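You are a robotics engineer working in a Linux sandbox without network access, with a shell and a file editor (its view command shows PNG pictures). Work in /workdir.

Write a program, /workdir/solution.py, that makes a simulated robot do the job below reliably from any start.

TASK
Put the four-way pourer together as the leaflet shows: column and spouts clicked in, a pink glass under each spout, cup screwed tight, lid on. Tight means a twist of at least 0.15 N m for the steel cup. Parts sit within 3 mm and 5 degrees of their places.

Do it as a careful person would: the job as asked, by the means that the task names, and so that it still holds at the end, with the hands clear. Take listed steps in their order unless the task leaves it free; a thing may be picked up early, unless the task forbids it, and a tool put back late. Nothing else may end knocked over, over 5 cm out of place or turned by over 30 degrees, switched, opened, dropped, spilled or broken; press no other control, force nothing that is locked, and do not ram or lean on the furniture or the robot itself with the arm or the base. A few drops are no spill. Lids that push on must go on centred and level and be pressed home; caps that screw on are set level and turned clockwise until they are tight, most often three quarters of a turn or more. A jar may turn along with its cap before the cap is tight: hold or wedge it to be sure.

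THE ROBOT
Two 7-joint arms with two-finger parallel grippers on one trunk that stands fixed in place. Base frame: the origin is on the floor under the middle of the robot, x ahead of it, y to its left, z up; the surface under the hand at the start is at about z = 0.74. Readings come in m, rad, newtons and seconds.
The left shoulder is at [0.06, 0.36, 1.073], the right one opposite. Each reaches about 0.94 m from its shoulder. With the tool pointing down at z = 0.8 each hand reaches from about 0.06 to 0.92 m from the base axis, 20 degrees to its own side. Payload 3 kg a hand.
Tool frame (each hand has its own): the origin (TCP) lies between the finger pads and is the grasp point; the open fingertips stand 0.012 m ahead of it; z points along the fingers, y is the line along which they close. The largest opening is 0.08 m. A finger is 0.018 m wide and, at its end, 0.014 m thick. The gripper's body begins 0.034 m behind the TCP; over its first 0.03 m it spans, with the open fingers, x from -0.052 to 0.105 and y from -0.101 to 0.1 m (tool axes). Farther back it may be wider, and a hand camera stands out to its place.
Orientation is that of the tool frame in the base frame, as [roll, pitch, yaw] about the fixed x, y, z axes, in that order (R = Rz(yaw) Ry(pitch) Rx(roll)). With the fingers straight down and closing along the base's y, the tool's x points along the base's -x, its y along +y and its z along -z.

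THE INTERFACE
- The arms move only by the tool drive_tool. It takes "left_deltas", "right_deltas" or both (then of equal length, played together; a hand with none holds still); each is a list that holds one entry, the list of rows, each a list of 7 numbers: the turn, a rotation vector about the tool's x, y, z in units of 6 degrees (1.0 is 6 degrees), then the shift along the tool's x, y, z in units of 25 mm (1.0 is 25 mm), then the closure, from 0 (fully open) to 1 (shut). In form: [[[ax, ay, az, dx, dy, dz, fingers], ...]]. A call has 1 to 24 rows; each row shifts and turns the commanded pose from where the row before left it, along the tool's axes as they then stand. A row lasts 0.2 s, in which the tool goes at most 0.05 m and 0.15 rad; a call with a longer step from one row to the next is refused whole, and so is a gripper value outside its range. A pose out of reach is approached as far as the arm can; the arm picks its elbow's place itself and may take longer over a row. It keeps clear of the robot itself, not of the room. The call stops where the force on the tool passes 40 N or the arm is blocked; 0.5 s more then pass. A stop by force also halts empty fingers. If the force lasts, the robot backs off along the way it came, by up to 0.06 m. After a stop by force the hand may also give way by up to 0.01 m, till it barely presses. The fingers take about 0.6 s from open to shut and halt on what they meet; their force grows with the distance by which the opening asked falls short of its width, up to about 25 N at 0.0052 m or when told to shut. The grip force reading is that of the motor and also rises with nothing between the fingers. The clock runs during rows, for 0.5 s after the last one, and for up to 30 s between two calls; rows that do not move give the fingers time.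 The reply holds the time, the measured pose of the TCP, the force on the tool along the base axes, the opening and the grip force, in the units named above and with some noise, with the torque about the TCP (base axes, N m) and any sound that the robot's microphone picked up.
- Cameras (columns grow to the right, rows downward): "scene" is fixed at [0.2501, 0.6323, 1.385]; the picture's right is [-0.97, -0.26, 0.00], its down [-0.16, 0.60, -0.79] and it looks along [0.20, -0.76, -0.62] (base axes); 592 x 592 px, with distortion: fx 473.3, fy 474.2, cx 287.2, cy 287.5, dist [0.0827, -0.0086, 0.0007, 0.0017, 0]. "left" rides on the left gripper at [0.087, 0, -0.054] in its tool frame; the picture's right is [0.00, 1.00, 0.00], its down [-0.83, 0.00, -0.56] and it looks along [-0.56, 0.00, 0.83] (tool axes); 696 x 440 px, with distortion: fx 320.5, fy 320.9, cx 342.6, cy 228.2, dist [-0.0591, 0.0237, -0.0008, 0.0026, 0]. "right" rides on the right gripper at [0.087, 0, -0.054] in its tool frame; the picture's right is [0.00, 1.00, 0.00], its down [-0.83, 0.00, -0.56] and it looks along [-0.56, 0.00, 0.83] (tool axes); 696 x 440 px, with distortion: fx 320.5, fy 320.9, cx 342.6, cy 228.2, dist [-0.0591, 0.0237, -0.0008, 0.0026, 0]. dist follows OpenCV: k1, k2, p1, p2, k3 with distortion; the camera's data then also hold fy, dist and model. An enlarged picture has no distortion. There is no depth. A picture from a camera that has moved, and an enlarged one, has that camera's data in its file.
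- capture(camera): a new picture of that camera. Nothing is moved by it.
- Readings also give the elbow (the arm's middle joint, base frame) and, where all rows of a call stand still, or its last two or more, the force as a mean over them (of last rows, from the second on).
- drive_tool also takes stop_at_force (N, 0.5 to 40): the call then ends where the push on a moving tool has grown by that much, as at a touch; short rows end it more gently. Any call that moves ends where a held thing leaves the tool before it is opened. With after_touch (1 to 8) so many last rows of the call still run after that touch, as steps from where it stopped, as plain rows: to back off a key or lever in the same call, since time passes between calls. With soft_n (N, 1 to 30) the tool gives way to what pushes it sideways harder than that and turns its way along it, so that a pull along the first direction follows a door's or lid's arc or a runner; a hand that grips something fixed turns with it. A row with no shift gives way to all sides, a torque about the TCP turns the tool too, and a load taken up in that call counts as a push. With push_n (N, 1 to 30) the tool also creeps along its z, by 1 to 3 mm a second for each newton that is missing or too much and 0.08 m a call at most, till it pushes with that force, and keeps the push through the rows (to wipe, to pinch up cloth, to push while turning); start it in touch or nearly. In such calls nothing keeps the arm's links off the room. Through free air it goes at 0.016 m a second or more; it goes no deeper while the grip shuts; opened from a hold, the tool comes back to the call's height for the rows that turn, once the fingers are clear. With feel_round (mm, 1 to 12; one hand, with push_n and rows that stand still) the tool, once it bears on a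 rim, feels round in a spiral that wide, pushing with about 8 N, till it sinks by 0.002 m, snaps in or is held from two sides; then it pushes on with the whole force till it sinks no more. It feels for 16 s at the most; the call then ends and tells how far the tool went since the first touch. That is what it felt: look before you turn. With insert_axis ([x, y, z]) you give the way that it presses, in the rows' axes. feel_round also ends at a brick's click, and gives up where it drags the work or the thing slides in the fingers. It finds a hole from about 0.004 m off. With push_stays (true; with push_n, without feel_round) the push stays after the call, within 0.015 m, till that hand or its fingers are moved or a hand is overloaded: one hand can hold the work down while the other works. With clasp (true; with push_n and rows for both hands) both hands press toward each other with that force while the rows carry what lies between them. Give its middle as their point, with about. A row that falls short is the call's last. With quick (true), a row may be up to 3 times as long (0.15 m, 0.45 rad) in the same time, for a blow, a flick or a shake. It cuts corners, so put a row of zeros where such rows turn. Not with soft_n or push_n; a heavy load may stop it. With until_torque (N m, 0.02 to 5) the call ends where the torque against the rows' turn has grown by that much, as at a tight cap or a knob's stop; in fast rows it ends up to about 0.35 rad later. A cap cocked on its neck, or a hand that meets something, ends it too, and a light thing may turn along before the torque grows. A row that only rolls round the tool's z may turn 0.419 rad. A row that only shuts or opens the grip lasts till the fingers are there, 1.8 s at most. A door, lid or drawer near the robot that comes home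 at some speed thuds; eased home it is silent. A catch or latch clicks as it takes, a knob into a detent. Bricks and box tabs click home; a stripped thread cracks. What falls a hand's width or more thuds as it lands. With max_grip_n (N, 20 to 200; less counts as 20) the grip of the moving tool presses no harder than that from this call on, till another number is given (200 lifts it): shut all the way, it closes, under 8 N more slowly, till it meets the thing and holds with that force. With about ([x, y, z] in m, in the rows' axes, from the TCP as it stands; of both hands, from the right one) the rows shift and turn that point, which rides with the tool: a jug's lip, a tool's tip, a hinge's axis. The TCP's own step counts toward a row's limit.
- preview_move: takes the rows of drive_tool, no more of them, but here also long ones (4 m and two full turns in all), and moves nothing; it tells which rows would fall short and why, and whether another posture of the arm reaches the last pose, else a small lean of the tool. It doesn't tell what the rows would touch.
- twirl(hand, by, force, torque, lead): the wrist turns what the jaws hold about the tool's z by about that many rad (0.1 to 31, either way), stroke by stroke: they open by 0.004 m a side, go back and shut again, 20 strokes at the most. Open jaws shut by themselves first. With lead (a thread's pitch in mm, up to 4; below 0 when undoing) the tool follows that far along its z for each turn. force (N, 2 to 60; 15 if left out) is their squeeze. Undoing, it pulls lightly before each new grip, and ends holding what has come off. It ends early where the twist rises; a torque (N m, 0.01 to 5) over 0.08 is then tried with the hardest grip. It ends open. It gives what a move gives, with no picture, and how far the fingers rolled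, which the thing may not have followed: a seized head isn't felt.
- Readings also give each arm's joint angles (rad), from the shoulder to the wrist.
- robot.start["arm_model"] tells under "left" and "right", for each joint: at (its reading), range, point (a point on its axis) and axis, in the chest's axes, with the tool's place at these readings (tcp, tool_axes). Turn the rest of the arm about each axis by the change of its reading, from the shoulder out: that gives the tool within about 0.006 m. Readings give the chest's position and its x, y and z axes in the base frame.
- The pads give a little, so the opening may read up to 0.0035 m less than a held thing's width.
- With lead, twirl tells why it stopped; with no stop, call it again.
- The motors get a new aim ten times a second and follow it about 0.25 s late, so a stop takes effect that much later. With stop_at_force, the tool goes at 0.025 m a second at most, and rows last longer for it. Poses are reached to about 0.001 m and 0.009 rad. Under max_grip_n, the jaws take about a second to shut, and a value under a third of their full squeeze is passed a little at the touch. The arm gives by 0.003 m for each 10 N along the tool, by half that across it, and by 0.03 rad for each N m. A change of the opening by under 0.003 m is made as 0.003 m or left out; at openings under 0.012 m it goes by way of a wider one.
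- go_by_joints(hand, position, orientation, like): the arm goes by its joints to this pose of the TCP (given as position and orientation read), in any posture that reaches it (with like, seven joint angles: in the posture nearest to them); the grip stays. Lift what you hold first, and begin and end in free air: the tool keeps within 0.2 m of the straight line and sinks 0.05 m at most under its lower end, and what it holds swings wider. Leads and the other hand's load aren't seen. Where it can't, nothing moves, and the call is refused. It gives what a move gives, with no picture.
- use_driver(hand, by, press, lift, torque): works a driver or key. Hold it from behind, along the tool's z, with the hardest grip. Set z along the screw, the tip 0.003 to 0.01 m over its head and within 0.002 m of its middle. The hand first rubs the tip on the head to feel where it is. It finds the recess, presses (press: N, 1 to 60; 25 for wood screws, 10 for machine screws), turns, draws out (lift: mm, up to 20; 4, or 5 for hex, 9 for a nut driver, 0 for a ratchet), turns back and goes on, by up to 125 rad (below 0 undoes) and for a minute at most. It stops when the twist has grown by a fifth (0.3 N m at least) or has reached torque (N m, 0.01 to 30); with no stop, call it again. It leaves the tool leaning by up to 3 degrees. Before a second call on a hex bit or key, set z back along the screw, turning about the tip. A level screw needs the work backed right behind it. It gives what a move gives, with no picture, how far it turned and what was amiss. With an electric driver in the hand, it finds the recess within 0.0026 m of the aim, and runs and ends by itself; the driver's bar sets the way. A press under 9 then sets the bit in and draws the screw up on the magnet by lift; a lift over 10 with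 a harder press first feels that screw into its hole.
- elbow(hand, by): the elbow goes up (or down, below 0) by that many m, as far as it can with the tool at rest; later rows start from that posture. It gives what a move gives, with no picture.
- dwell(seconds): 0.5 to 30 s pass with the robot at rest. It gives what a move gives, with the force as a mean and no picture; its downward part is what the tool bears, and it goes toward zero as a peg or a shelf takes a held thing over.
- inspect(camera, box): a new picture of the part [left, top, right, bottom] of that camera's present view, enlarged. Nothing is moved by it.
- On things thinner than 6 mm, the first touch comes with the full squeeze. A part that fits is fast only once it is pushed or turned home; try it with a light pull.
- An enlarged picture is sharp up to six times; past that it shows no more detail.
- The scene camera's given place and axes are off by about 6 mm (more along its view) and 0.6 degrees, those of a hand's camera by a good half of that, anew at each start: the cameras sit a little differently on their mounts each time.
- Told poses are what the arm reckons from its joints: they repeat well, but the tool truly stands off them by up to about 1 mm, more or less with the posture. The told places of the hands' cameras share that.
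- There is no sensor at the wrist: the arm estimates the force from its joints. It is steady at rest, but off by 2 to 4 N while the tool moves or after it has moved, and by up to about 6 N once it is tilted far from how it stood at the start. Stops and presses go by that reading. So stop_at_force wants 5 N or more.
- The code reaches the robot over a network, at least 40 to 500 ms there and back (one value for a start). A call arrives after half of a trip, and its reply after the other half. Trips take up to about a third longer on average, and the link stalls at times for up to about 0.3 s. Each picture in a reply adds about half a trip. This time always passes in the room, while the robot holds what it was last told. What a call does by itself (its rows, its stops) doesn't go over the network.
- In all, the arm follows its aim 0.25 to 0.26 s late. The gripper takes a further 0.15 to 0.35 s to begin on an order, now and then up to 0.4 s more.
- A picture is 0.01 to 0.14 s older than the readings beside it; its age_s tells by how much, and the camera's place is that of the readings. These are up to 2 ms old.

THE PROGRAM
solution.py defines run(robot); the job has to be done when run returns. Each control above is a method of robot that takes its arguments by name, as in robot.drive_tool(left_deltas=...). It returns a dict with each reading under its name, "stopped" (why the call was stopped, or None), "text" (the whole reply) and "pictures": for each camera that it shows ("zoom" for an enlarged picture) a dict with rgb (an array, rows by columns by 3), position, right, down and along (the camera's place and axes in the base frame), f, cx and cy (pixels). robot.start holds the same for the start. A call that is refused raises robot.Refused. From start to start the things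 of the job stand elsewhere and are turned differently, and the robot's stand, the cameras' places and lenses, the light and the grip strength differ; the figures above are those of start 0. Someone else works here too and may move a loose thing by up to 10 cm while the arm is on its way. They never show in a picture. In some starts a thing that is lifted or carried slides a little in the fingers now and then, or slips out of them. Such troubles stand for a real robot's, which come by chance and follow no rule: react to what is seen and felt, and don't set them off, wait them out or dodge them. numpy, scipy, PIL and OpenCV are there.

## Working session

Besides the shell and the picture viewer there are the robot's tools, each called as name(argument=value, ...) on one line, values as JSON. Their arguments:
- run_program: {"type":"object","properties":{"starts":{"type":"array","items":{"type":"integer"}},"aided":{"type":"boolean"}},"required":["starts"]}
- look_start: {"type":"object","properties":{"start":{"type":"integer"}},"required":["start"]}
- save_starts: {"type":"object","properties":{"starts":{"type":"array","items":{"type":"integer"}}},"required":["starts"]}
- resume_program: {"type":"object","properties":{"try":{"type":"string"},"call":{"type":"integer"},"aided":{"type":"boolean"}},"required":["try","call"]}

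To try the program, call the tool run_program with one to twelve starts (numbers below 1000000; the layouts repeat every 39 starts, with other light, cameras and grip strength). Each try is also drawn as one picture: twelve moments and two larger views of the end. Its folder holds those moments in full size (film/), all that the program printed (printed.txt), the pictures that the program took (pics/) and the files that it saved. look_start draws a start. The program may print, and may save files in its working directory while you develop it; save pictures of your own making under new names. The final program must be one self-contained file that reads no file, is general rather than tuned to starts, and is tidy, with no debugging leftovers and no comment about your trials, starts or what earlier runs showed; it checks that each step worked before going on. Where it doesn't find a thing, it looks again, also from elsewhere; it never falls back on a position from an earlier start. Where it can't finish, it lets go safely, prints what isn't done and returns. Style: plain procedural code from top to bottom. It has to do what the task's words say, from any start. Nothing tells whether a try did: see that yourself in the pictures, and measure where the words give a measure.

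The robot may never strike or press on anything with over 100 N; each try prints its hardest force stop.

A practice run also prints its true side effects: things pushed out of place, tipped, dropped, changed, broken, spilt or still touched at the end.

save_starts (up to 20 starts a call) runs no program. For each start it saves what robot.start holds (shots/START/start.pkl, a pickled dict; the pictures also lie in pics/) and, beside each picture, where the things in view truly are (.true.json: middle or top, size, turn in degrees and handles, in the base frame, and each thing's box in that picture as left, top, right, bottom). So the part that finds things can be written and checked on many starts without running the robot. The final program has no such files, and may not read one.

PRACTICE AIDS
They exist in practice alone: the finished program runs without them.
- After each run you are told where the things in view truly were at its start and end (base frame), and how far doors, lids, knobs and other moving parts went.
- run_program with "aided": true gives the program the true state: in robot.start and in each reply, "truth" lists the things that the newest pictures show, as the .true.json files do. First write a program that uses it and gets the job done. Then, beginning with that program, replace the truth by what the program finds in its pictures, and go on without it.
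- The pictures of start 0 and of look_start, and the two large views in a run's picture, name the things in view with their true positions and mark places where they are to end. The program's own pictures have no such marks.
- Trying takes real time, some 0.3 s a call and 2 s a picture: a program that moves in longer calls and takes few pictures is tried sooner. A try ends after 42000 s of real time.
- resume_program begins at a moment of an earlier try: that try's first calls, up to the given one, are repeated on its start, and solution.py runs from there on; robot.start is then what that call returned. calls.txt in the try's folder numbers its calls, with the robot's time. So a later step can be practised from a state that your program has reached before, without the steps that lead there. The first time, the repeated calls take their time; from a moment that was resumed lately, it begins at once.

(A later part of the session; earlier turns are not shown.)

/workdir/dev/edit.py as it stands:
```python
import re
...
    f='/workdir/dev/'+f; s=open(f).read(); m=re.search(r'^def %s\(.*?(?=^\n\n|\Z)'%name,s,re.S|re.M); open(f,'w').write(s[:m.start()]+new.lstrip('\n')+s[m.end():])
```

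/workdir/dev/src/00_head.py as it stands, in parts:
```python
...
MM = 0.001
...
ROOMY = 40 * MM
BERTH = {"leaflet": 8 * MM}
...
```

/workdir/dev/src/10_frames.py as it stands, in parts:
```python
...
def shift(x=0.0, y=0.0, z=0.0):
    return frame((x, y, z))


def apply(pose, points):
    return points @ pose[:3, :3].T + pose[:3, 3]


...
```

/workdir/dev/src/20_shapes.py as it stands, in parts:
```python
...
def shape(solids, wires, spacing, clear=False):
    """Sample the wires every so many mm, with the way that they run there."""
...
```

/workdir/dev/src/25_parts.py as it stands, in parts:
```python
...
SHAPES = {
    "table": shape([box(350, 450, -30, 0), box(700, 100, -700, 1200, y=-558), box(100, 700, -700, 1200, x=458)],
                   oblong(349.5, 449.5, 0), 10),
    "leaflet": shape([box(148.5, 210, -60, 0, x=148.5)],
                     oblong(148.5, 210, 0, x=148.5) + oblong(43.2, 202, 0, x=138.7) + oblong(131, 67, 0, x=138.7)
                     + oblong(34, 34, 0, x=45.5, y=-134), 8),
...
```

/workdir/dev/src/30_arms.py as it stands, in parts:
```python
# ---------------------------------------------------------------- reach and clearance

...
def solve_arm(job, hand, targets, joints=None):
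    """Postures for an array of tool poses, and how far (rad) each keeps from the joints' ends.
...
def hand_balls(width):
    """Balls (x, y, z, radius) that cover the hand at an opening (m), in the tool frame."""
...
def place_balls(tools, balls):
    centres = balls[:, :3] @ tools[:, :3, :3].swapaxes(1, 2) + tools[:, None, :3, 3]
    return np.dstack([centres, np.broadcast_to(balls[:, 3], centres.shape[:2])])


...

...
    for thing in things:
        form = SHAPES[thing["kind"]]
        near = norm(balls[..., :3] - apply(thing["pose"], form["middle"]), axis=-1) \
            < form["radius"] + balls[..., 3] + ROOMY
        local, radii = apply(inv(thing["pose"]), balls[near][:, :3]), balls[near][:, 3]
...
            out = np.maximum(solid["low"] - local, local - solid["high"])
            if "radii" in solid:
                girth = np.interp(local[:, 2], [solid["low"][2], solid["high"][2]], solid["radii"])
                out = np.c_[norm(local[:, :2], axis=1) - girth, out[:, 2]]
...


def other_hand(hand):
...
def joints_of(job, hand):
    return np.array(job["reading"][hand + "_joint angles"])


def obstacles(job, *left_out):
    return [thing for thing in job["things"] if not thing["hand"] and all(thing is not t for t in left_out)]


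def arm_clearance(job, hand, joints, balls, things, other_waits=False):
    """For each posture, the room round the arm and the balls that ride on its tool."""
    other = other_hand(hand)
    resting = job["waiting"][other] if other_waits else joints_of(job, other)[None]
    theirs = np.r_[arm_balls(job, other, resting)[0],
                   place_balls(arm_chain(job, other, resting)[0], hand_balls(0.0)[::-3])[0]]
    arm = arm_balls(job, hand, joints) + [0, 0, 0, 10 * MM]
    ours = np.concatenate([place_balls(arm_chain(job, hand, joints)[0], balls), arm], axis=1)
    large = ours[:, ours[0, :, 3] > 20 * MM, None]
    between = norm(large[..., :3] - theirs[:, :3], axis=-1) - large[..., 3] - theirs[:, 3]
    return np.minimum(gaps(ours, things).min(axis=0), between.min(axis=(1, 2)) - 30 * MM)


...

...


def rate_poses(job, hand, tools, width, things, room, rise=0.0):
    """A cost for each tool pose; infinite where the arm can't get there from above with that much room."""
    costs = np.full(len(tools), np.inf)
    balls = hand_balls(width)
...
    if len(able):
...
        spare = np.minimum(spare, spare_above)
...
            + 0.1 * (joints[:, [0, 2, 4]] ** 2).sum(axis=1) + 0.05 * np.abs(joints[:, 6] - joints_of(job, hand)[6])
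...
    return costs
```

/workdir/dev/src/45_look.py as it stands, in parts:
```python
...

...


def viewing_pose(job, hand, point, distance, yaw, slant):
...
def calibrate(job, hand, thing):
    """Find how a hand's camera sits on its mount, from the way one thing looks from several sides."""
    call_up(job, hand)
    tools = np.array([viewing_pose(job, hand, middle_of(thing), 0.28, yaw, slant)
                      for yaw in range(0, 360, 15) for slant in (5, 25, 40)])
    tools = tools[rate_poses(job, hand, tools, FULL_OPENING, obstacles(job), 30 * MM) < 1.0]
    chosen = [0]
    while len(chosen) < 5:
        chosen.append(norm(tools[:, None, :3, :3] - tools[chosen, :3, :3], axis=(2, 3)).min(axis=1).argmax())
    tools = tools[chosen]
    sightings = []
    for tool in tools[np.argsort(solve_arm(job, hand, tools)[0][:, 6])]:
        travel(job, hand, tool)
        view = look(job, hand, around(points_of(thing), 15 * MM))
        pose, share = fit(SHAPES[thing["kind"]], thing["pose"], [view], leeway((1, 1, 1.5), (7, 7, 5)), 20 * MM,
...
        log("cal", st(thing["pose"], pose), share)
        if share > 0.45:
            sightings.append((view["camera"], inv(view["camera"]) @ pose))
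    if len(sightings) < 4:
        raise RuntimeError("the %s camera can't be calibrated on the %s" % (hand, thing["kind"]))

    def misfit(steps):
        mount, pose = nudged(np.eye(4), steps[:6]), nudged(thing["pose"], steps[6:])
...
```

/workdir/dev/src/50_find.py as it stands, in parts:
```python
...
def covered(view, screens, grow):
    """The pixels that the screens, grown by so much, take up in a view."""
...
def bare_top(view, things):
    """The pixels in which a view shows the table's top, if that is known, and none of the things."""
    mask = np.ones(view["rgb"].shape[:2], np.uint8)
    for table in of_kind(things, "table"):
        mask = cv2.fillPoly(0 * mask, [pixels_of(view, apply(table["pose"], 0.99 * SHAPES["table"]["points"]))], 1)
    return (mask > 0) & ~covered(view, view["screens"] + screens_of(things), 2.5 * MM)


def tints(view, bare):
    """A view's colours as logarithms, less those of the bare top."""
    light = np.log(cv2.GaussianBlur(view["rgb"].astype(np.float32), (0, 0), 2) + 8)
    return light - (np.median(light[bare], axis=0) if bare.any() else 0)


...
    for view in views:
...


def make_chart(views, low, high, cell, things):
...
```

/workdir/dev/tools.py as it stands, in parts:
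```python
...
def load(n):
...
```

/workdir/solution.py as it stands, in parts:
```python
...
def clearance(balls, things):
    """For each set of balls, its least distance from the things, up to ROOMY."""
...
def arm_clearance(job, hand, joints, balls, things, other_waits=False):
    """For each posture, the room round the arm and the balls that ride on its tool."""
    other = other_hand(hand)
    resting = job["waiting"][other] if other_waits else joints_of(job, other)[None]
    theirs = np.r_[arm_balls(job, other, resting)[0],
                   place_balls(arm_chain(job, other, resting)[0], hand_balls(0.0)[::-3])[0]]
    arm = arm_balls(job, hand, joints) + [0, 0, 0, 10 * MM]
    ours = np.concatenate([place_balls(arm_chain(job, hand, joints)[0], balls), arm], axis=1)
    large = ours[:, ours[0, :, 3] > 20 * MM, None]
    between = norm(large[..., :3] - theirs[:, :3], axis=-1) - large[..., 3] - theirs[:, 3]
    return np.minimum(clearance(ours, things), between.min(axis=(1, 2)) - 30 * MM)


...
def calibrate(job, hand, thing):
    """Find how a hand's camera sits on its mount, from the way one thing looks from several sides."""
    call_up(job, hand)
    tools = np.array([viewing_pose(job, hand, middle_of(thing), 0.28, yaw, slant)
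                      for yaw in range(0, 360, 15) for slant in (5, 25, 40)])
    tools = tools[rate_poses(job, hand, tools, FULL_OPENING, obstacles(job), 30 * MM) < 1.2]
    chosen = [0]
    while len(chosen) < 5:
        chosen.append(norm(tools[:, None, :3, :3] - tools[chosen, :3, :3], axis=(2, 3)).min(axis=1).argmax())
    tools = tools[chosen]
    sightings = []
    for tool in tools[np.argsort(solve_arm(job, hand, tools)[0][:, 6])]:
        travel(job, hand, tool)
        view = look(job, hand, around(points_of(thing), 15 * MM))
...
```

View /workdir/runs/010_start3/film.png

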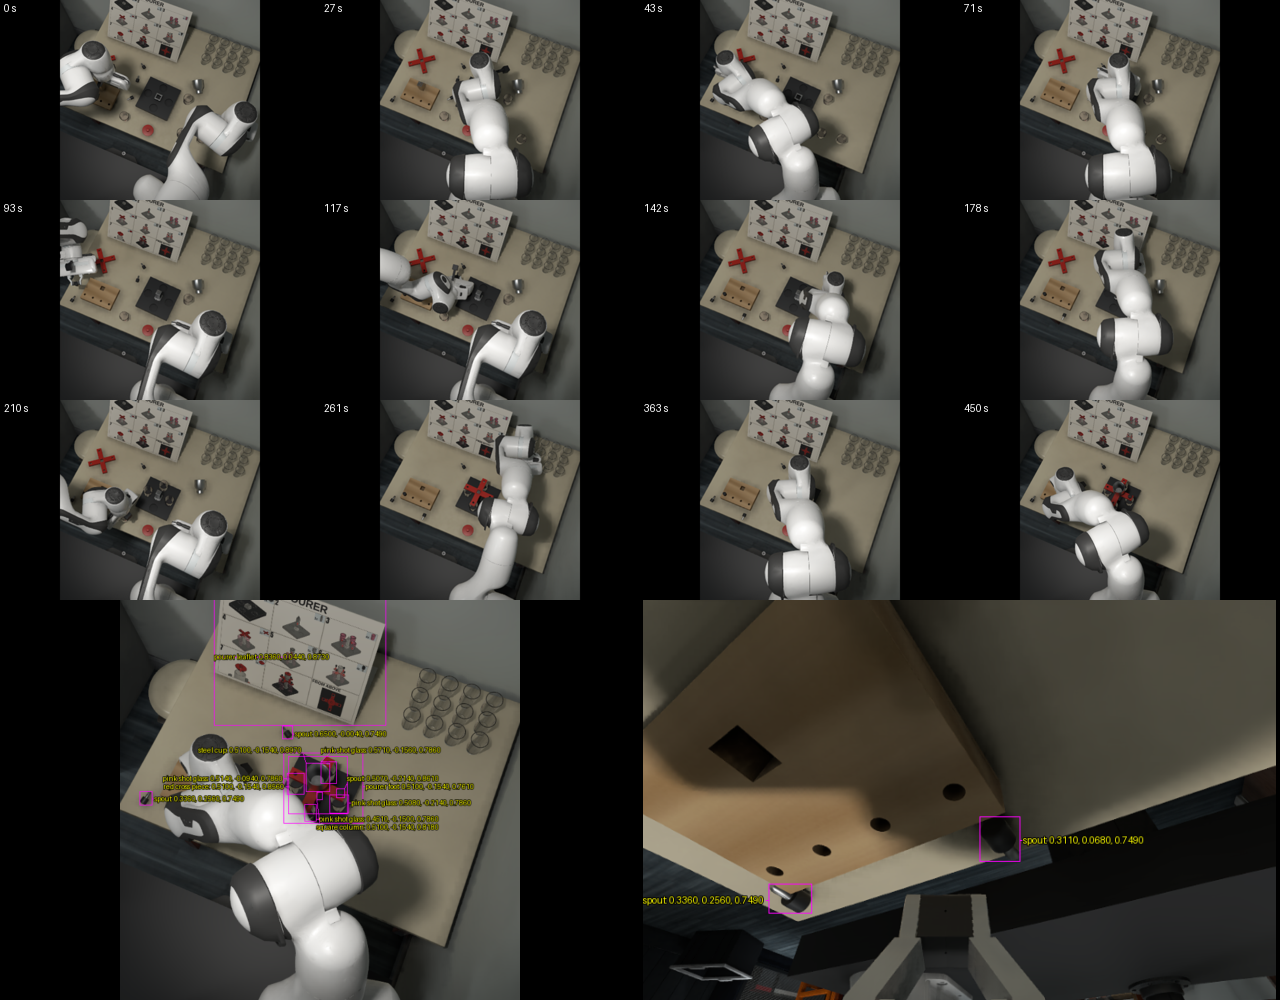

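```bash
cd /workdir/dev && python - <<'E'
import re
def sub(f,a,b):
    s=open(f).read(); assert s.count(a)==1,(f,a,s.count(a)); open(f,'w').write(s.replace(a,b))
def func(f,name,new):
    s=open(f).read(); m=re.search(r'^def %s\(.*?(?=^\n\n|\Z)'%name,s,re.S|re.M); open(f,'w').write(s[:m.start()]+new.lstrip('\n')+s[m.end():])
func('src/50_find.py','pinkness','''
def pinkness(views, glasses, things):
    """For each glass, how much redder it looks than the table round it."""
    sums, weights = np.zeros((2, len(glasses)))
    for view in views:
        top = bare_top(view, [thing for thing in things if not SHAPES[thing["kind"]]["clear"]])
        bare = bare_top(view, things + glasses)
        red = tints(view, bare) @ [1, -1, 0]
        for i, glass in enumerate(glasses):
            inside = top & covered(view, screens_of([glass]), -3 * MM)
            outside = bare & covered(view, screens_of([glass]), 35 * MM)
            if min(inside.sum(), outside.sum()) > 100:
                sums[i] += inside.sum() * (np.median(red[inside]) - 0.5 * np.median(red[outside]))
                weights[i] += inside.sum()
    return sums / np.maximum(weights, 1)
''')
func('src/30_arms.py','clearance','''
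def gaps(balls, things):
    """For each solid of the things and each set of balls, the least distance between them, up to ROOMY."""
    found = [np.full(balls.shape[:-2], ROOMY)]
    for thing in things:
        form = SHAPES[thing["kind"]]
        near = norm(balls[..., :3] - apply(thing["pose"], form["middle"]), axis=-1) \\
            < form["radius"] + balls[..., 3] + ROOMY
        local, radii = apply(inv(thing["pose"]), balls[near][:, :3]), balls[near][:, 3]
        for solid in form["solids"] if near.any() else []:
            out = np.maximum(solid["low"] - local, local - solid["high"])
            if "radii" in solid:
                girth = np.interp(local[:, 2], [solid["low"][2], solid["high"][2]], solid["radii"])
                out = np.c_[norm(local[:, :2], axis=1) - girth, out[:, 2]]
            gap = np.full(near.shape, np.inf)
            gap[near] = norm(np.maximum(out, 0), axis=1) + np.minimum(out.max(axis=1), 0) - radii
            found.append(np.minimum(gap.min(axis=-1) - BERTH.get(thing["kind"], 0), ROOMY))
    return np.array(found)
''')
sub('src/30_arms.py','np.minimum(clearance(ours, things), between','np.minimum(gaps(ours, things).min(axis=0), between')
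func('src/30_arms.py','rate_poses','''
def crowding(room):
    return 8 * MM / np.maximum(room, MM) - 8 * MM / ROOMY


def rate_poses(job, hand, tools, width, things, room, rise=0.0):
    """A cost for each tool pose; infinite where the arm can't get there from above with that much room."""
    costs = np.full(len(tools), np.inf)
    balls = hand_balls(width)
    able = np.flatnonzero(gaps(place_balls(tools, balls), things).min(axis=0) >= room)
    if len(able):
        lifted = [shift(z=z) @ tools[able] for z in np.unique(rise * np.array([0, 0.2, 0.5, 1]))]
        by_hand = gaps(np.hstack([place_balls(poses, balls) for poses in lifted]), things)
        above, spare_above = solve_arm(job, hand, lifted[-1])
        joints, spare = solve_arm(job, hand, lifted[0], above)
        spare = np.minimum(spare, spare_above)
        by_arm = np.min([arm_clearance(job, hand, q, balls[-4:], things, True) for q in (joints, above)], axis=0)
        cost = crowding(by_hand).sum(axis=0) + crowding(by_arm) + 0.15 / np.maximum(spare, 0.01) \\
            + 0.1 * (joints[:, [0, 2, 4]] ** 2).sum(axis=1) + 0.05 * np.abs(joints[:, 6] - joints_of(job, hand)[6])
        costs[able] = np.where((spare > 0.06) & (np.minimum(by_hand.min(axis=0), by_arm) >= room), cost, np.inf)
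    return costs
''')
sub('src/45_look.py','30 * MM) < 1.2]','30 * MM) < 1.0]')
func('src/45_look.py','screens_of','''
def screens_of(things):
    return [(SHAPES[thing["kind"]], thing["pose"]) for thing in things if thing["kind"] != "table"]
''')
sub('src/45_look.py','screens_of(job["things"], thing))','screens_of(obstacles(job, thing)))')
open('edit.py','w').write('''import re
def sub(f,a,b):
    f='/workdir/dev/'+f; s=open(f).read(); assert s.count(a)==1,(f,a,s.count(a)); open(f,'w').write(s.replace(a,b))
def func(f,name,new):
    f='/workdir/dev/'+f; s=open(f).read(); m=re.search(r'^def %s\\(.*?(?=^\\n\\n|\\Z)'%name,s,re.S|re.M); open(f,'w').write(s[:m.start()]+new.lstrip('\\n')+s[m.end():])
''')
E
cat t16.py; grep -n "clearance(" src/*.py; python - <<'E'
import pickle
d=pickle.load(open('/workdir/shots/0/start.pkl','rb')); print([k for k in d]); print(d['arm_model']['left']['range'])
E
```

```text
exec(open('tools.py').read()); exec(open('devhead.py').read())
for s in (0,1,2,4,5,7,8,11,14,15,16,38):
    vs=survey_views(s,calibrated=False)[:4]; T={t['kind']:t['pose'] for t in true_things(s)}; t0=time.time()
    ch=make_chart(vs,(0.1,-0.75,.74),(1.3,0.5),4*MM); o=''
    for k,tilt,H in(('table',0,np.arange(-3,3.1,1)),('leaflet',-60,np.arange(-24,24.1,1.5)),('rack',0,np.arange(-6,6.1,3)),('foot',0,np.arange(0,90,3))):
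        c=likely_poses(ch,k,resting(k,tilt),H,4); o+=' |'+k
        for p,sc in zip(c,ch['last']):
            q,sh=fit(SHAPES[k],p,vs,leeway((0,0,1.5),(4,4,0)),15*MM,tolerance=3*MM)
            o+=' %d/%d(%d)'%(sc*100,sh*100,apart(q,T[k])*1000)
    print(s,o,'%.1f'%(time.time()-t0))
src/30_arms.py:113:def arm_clearance(job, hand, joints, balls, things, other_waits=False):
src/30_arms.py:151:        by_arm = np.min([arm_clearance(job, hand, q, balls[-4:], things, True) for q in (joints, above)], axis=0)
src/35_moves.py:75:    up_room, down_room = [arm_clearance(job, hand, joints, balls, things) for joints in (ups, downs)]
src/35_moves.py:82:        room = arm_clearance(job, hand, np.linspace(ups[up], downs[down], 25), balls, things)
['stopped', 'text', 'time', 'left_position', 'left_orientation', 'left_wrist_force', 'left_moment', 'left_width', 'left_gripper_force', 'left_joint angles', 'left_elbow', 'right_position', 'right_orientation', 'right_wrist_force', 'right_moment', 'right_width', 'right_gripper_force', 'right_joint angles', 'right_elbow', 'chest position', 'chest axes', 'pictures', 'arm_model']
[[-2.86234, 2.86234], [-1.72788, 1.72788], [-2.86234, 2.86234], [0.10472, 3.03687], [-2.86234, 2.86234], [-0.57596, 3.12414], [-3.64774, 2.07694]]
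```

```bash
cd /workdir/dev && python - <<'E'
exec(open('tools.py').read())
P,C=load(10)
for i,(n,kw,r) in enumerate(C):
    if n=='twirl' or i in(211,213,215,216): print(i,n,r.get('right_joint angles'),r.get('right_elbow'))
print([os.path.basename(p['file']) for p in P][10:])
E
```

```text
211 drive_tool [0.138, 0.072, 0.293, 2.403, -0.023, 0.67, -2.391] [0.1571, -0.3231, 1.3831]
212 twirl [0.29, 0.08, 0.143, 2.402, -0.028, 0.667, 1.63] [0.159, -0.3181, 1.382]
213 capture None None
214 twirl [0.225, 0.079, 0.206, 2.407, -0.024, 0.656, 0.204] [0.1589, -0.32, 1.382]
215 capture None None
216 drive_tool [0.225, 0.079, 0.206, 2.407, -0.024, 0.656, 0.204] [0.1589, -0.32, 1.382]
['033_zoom.png', '044_right.png', '045_zoom.png', '053_zoom.png', '060_zoom.png', '071_left.png', '072_zoom.png', '078_zoom.png', '086_zoom.png', '097_left.png', '098_zoom.png', '103_zoom.png', '108_zoom.png', '117_right.png', '118_zoom.png', '124_zoom.png', '130_zoom.png', '139_right.png', '140_zoom.png', '145_zoom.png', '151_zoom.png', '160_left.png', '161_zoom.png', '167_zoom.png', '172_zoom.png', '181_left.png', '182_zoom.png', '188_zoom.png', '193_zoom.png', '202_left.png', '203_zoom.png', '209_zoom.png', '214_zoom.png', '223_right.png', '228_zoom.png', '233_zoom.png', '242_right.png', '243_zoom.png', '248_right.png', '251_right.png', '254_zoom.png', '260_zoom.png', '270_right.png', '271_zoom.png', '277_zoom.png', '283_zoom.png']
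```

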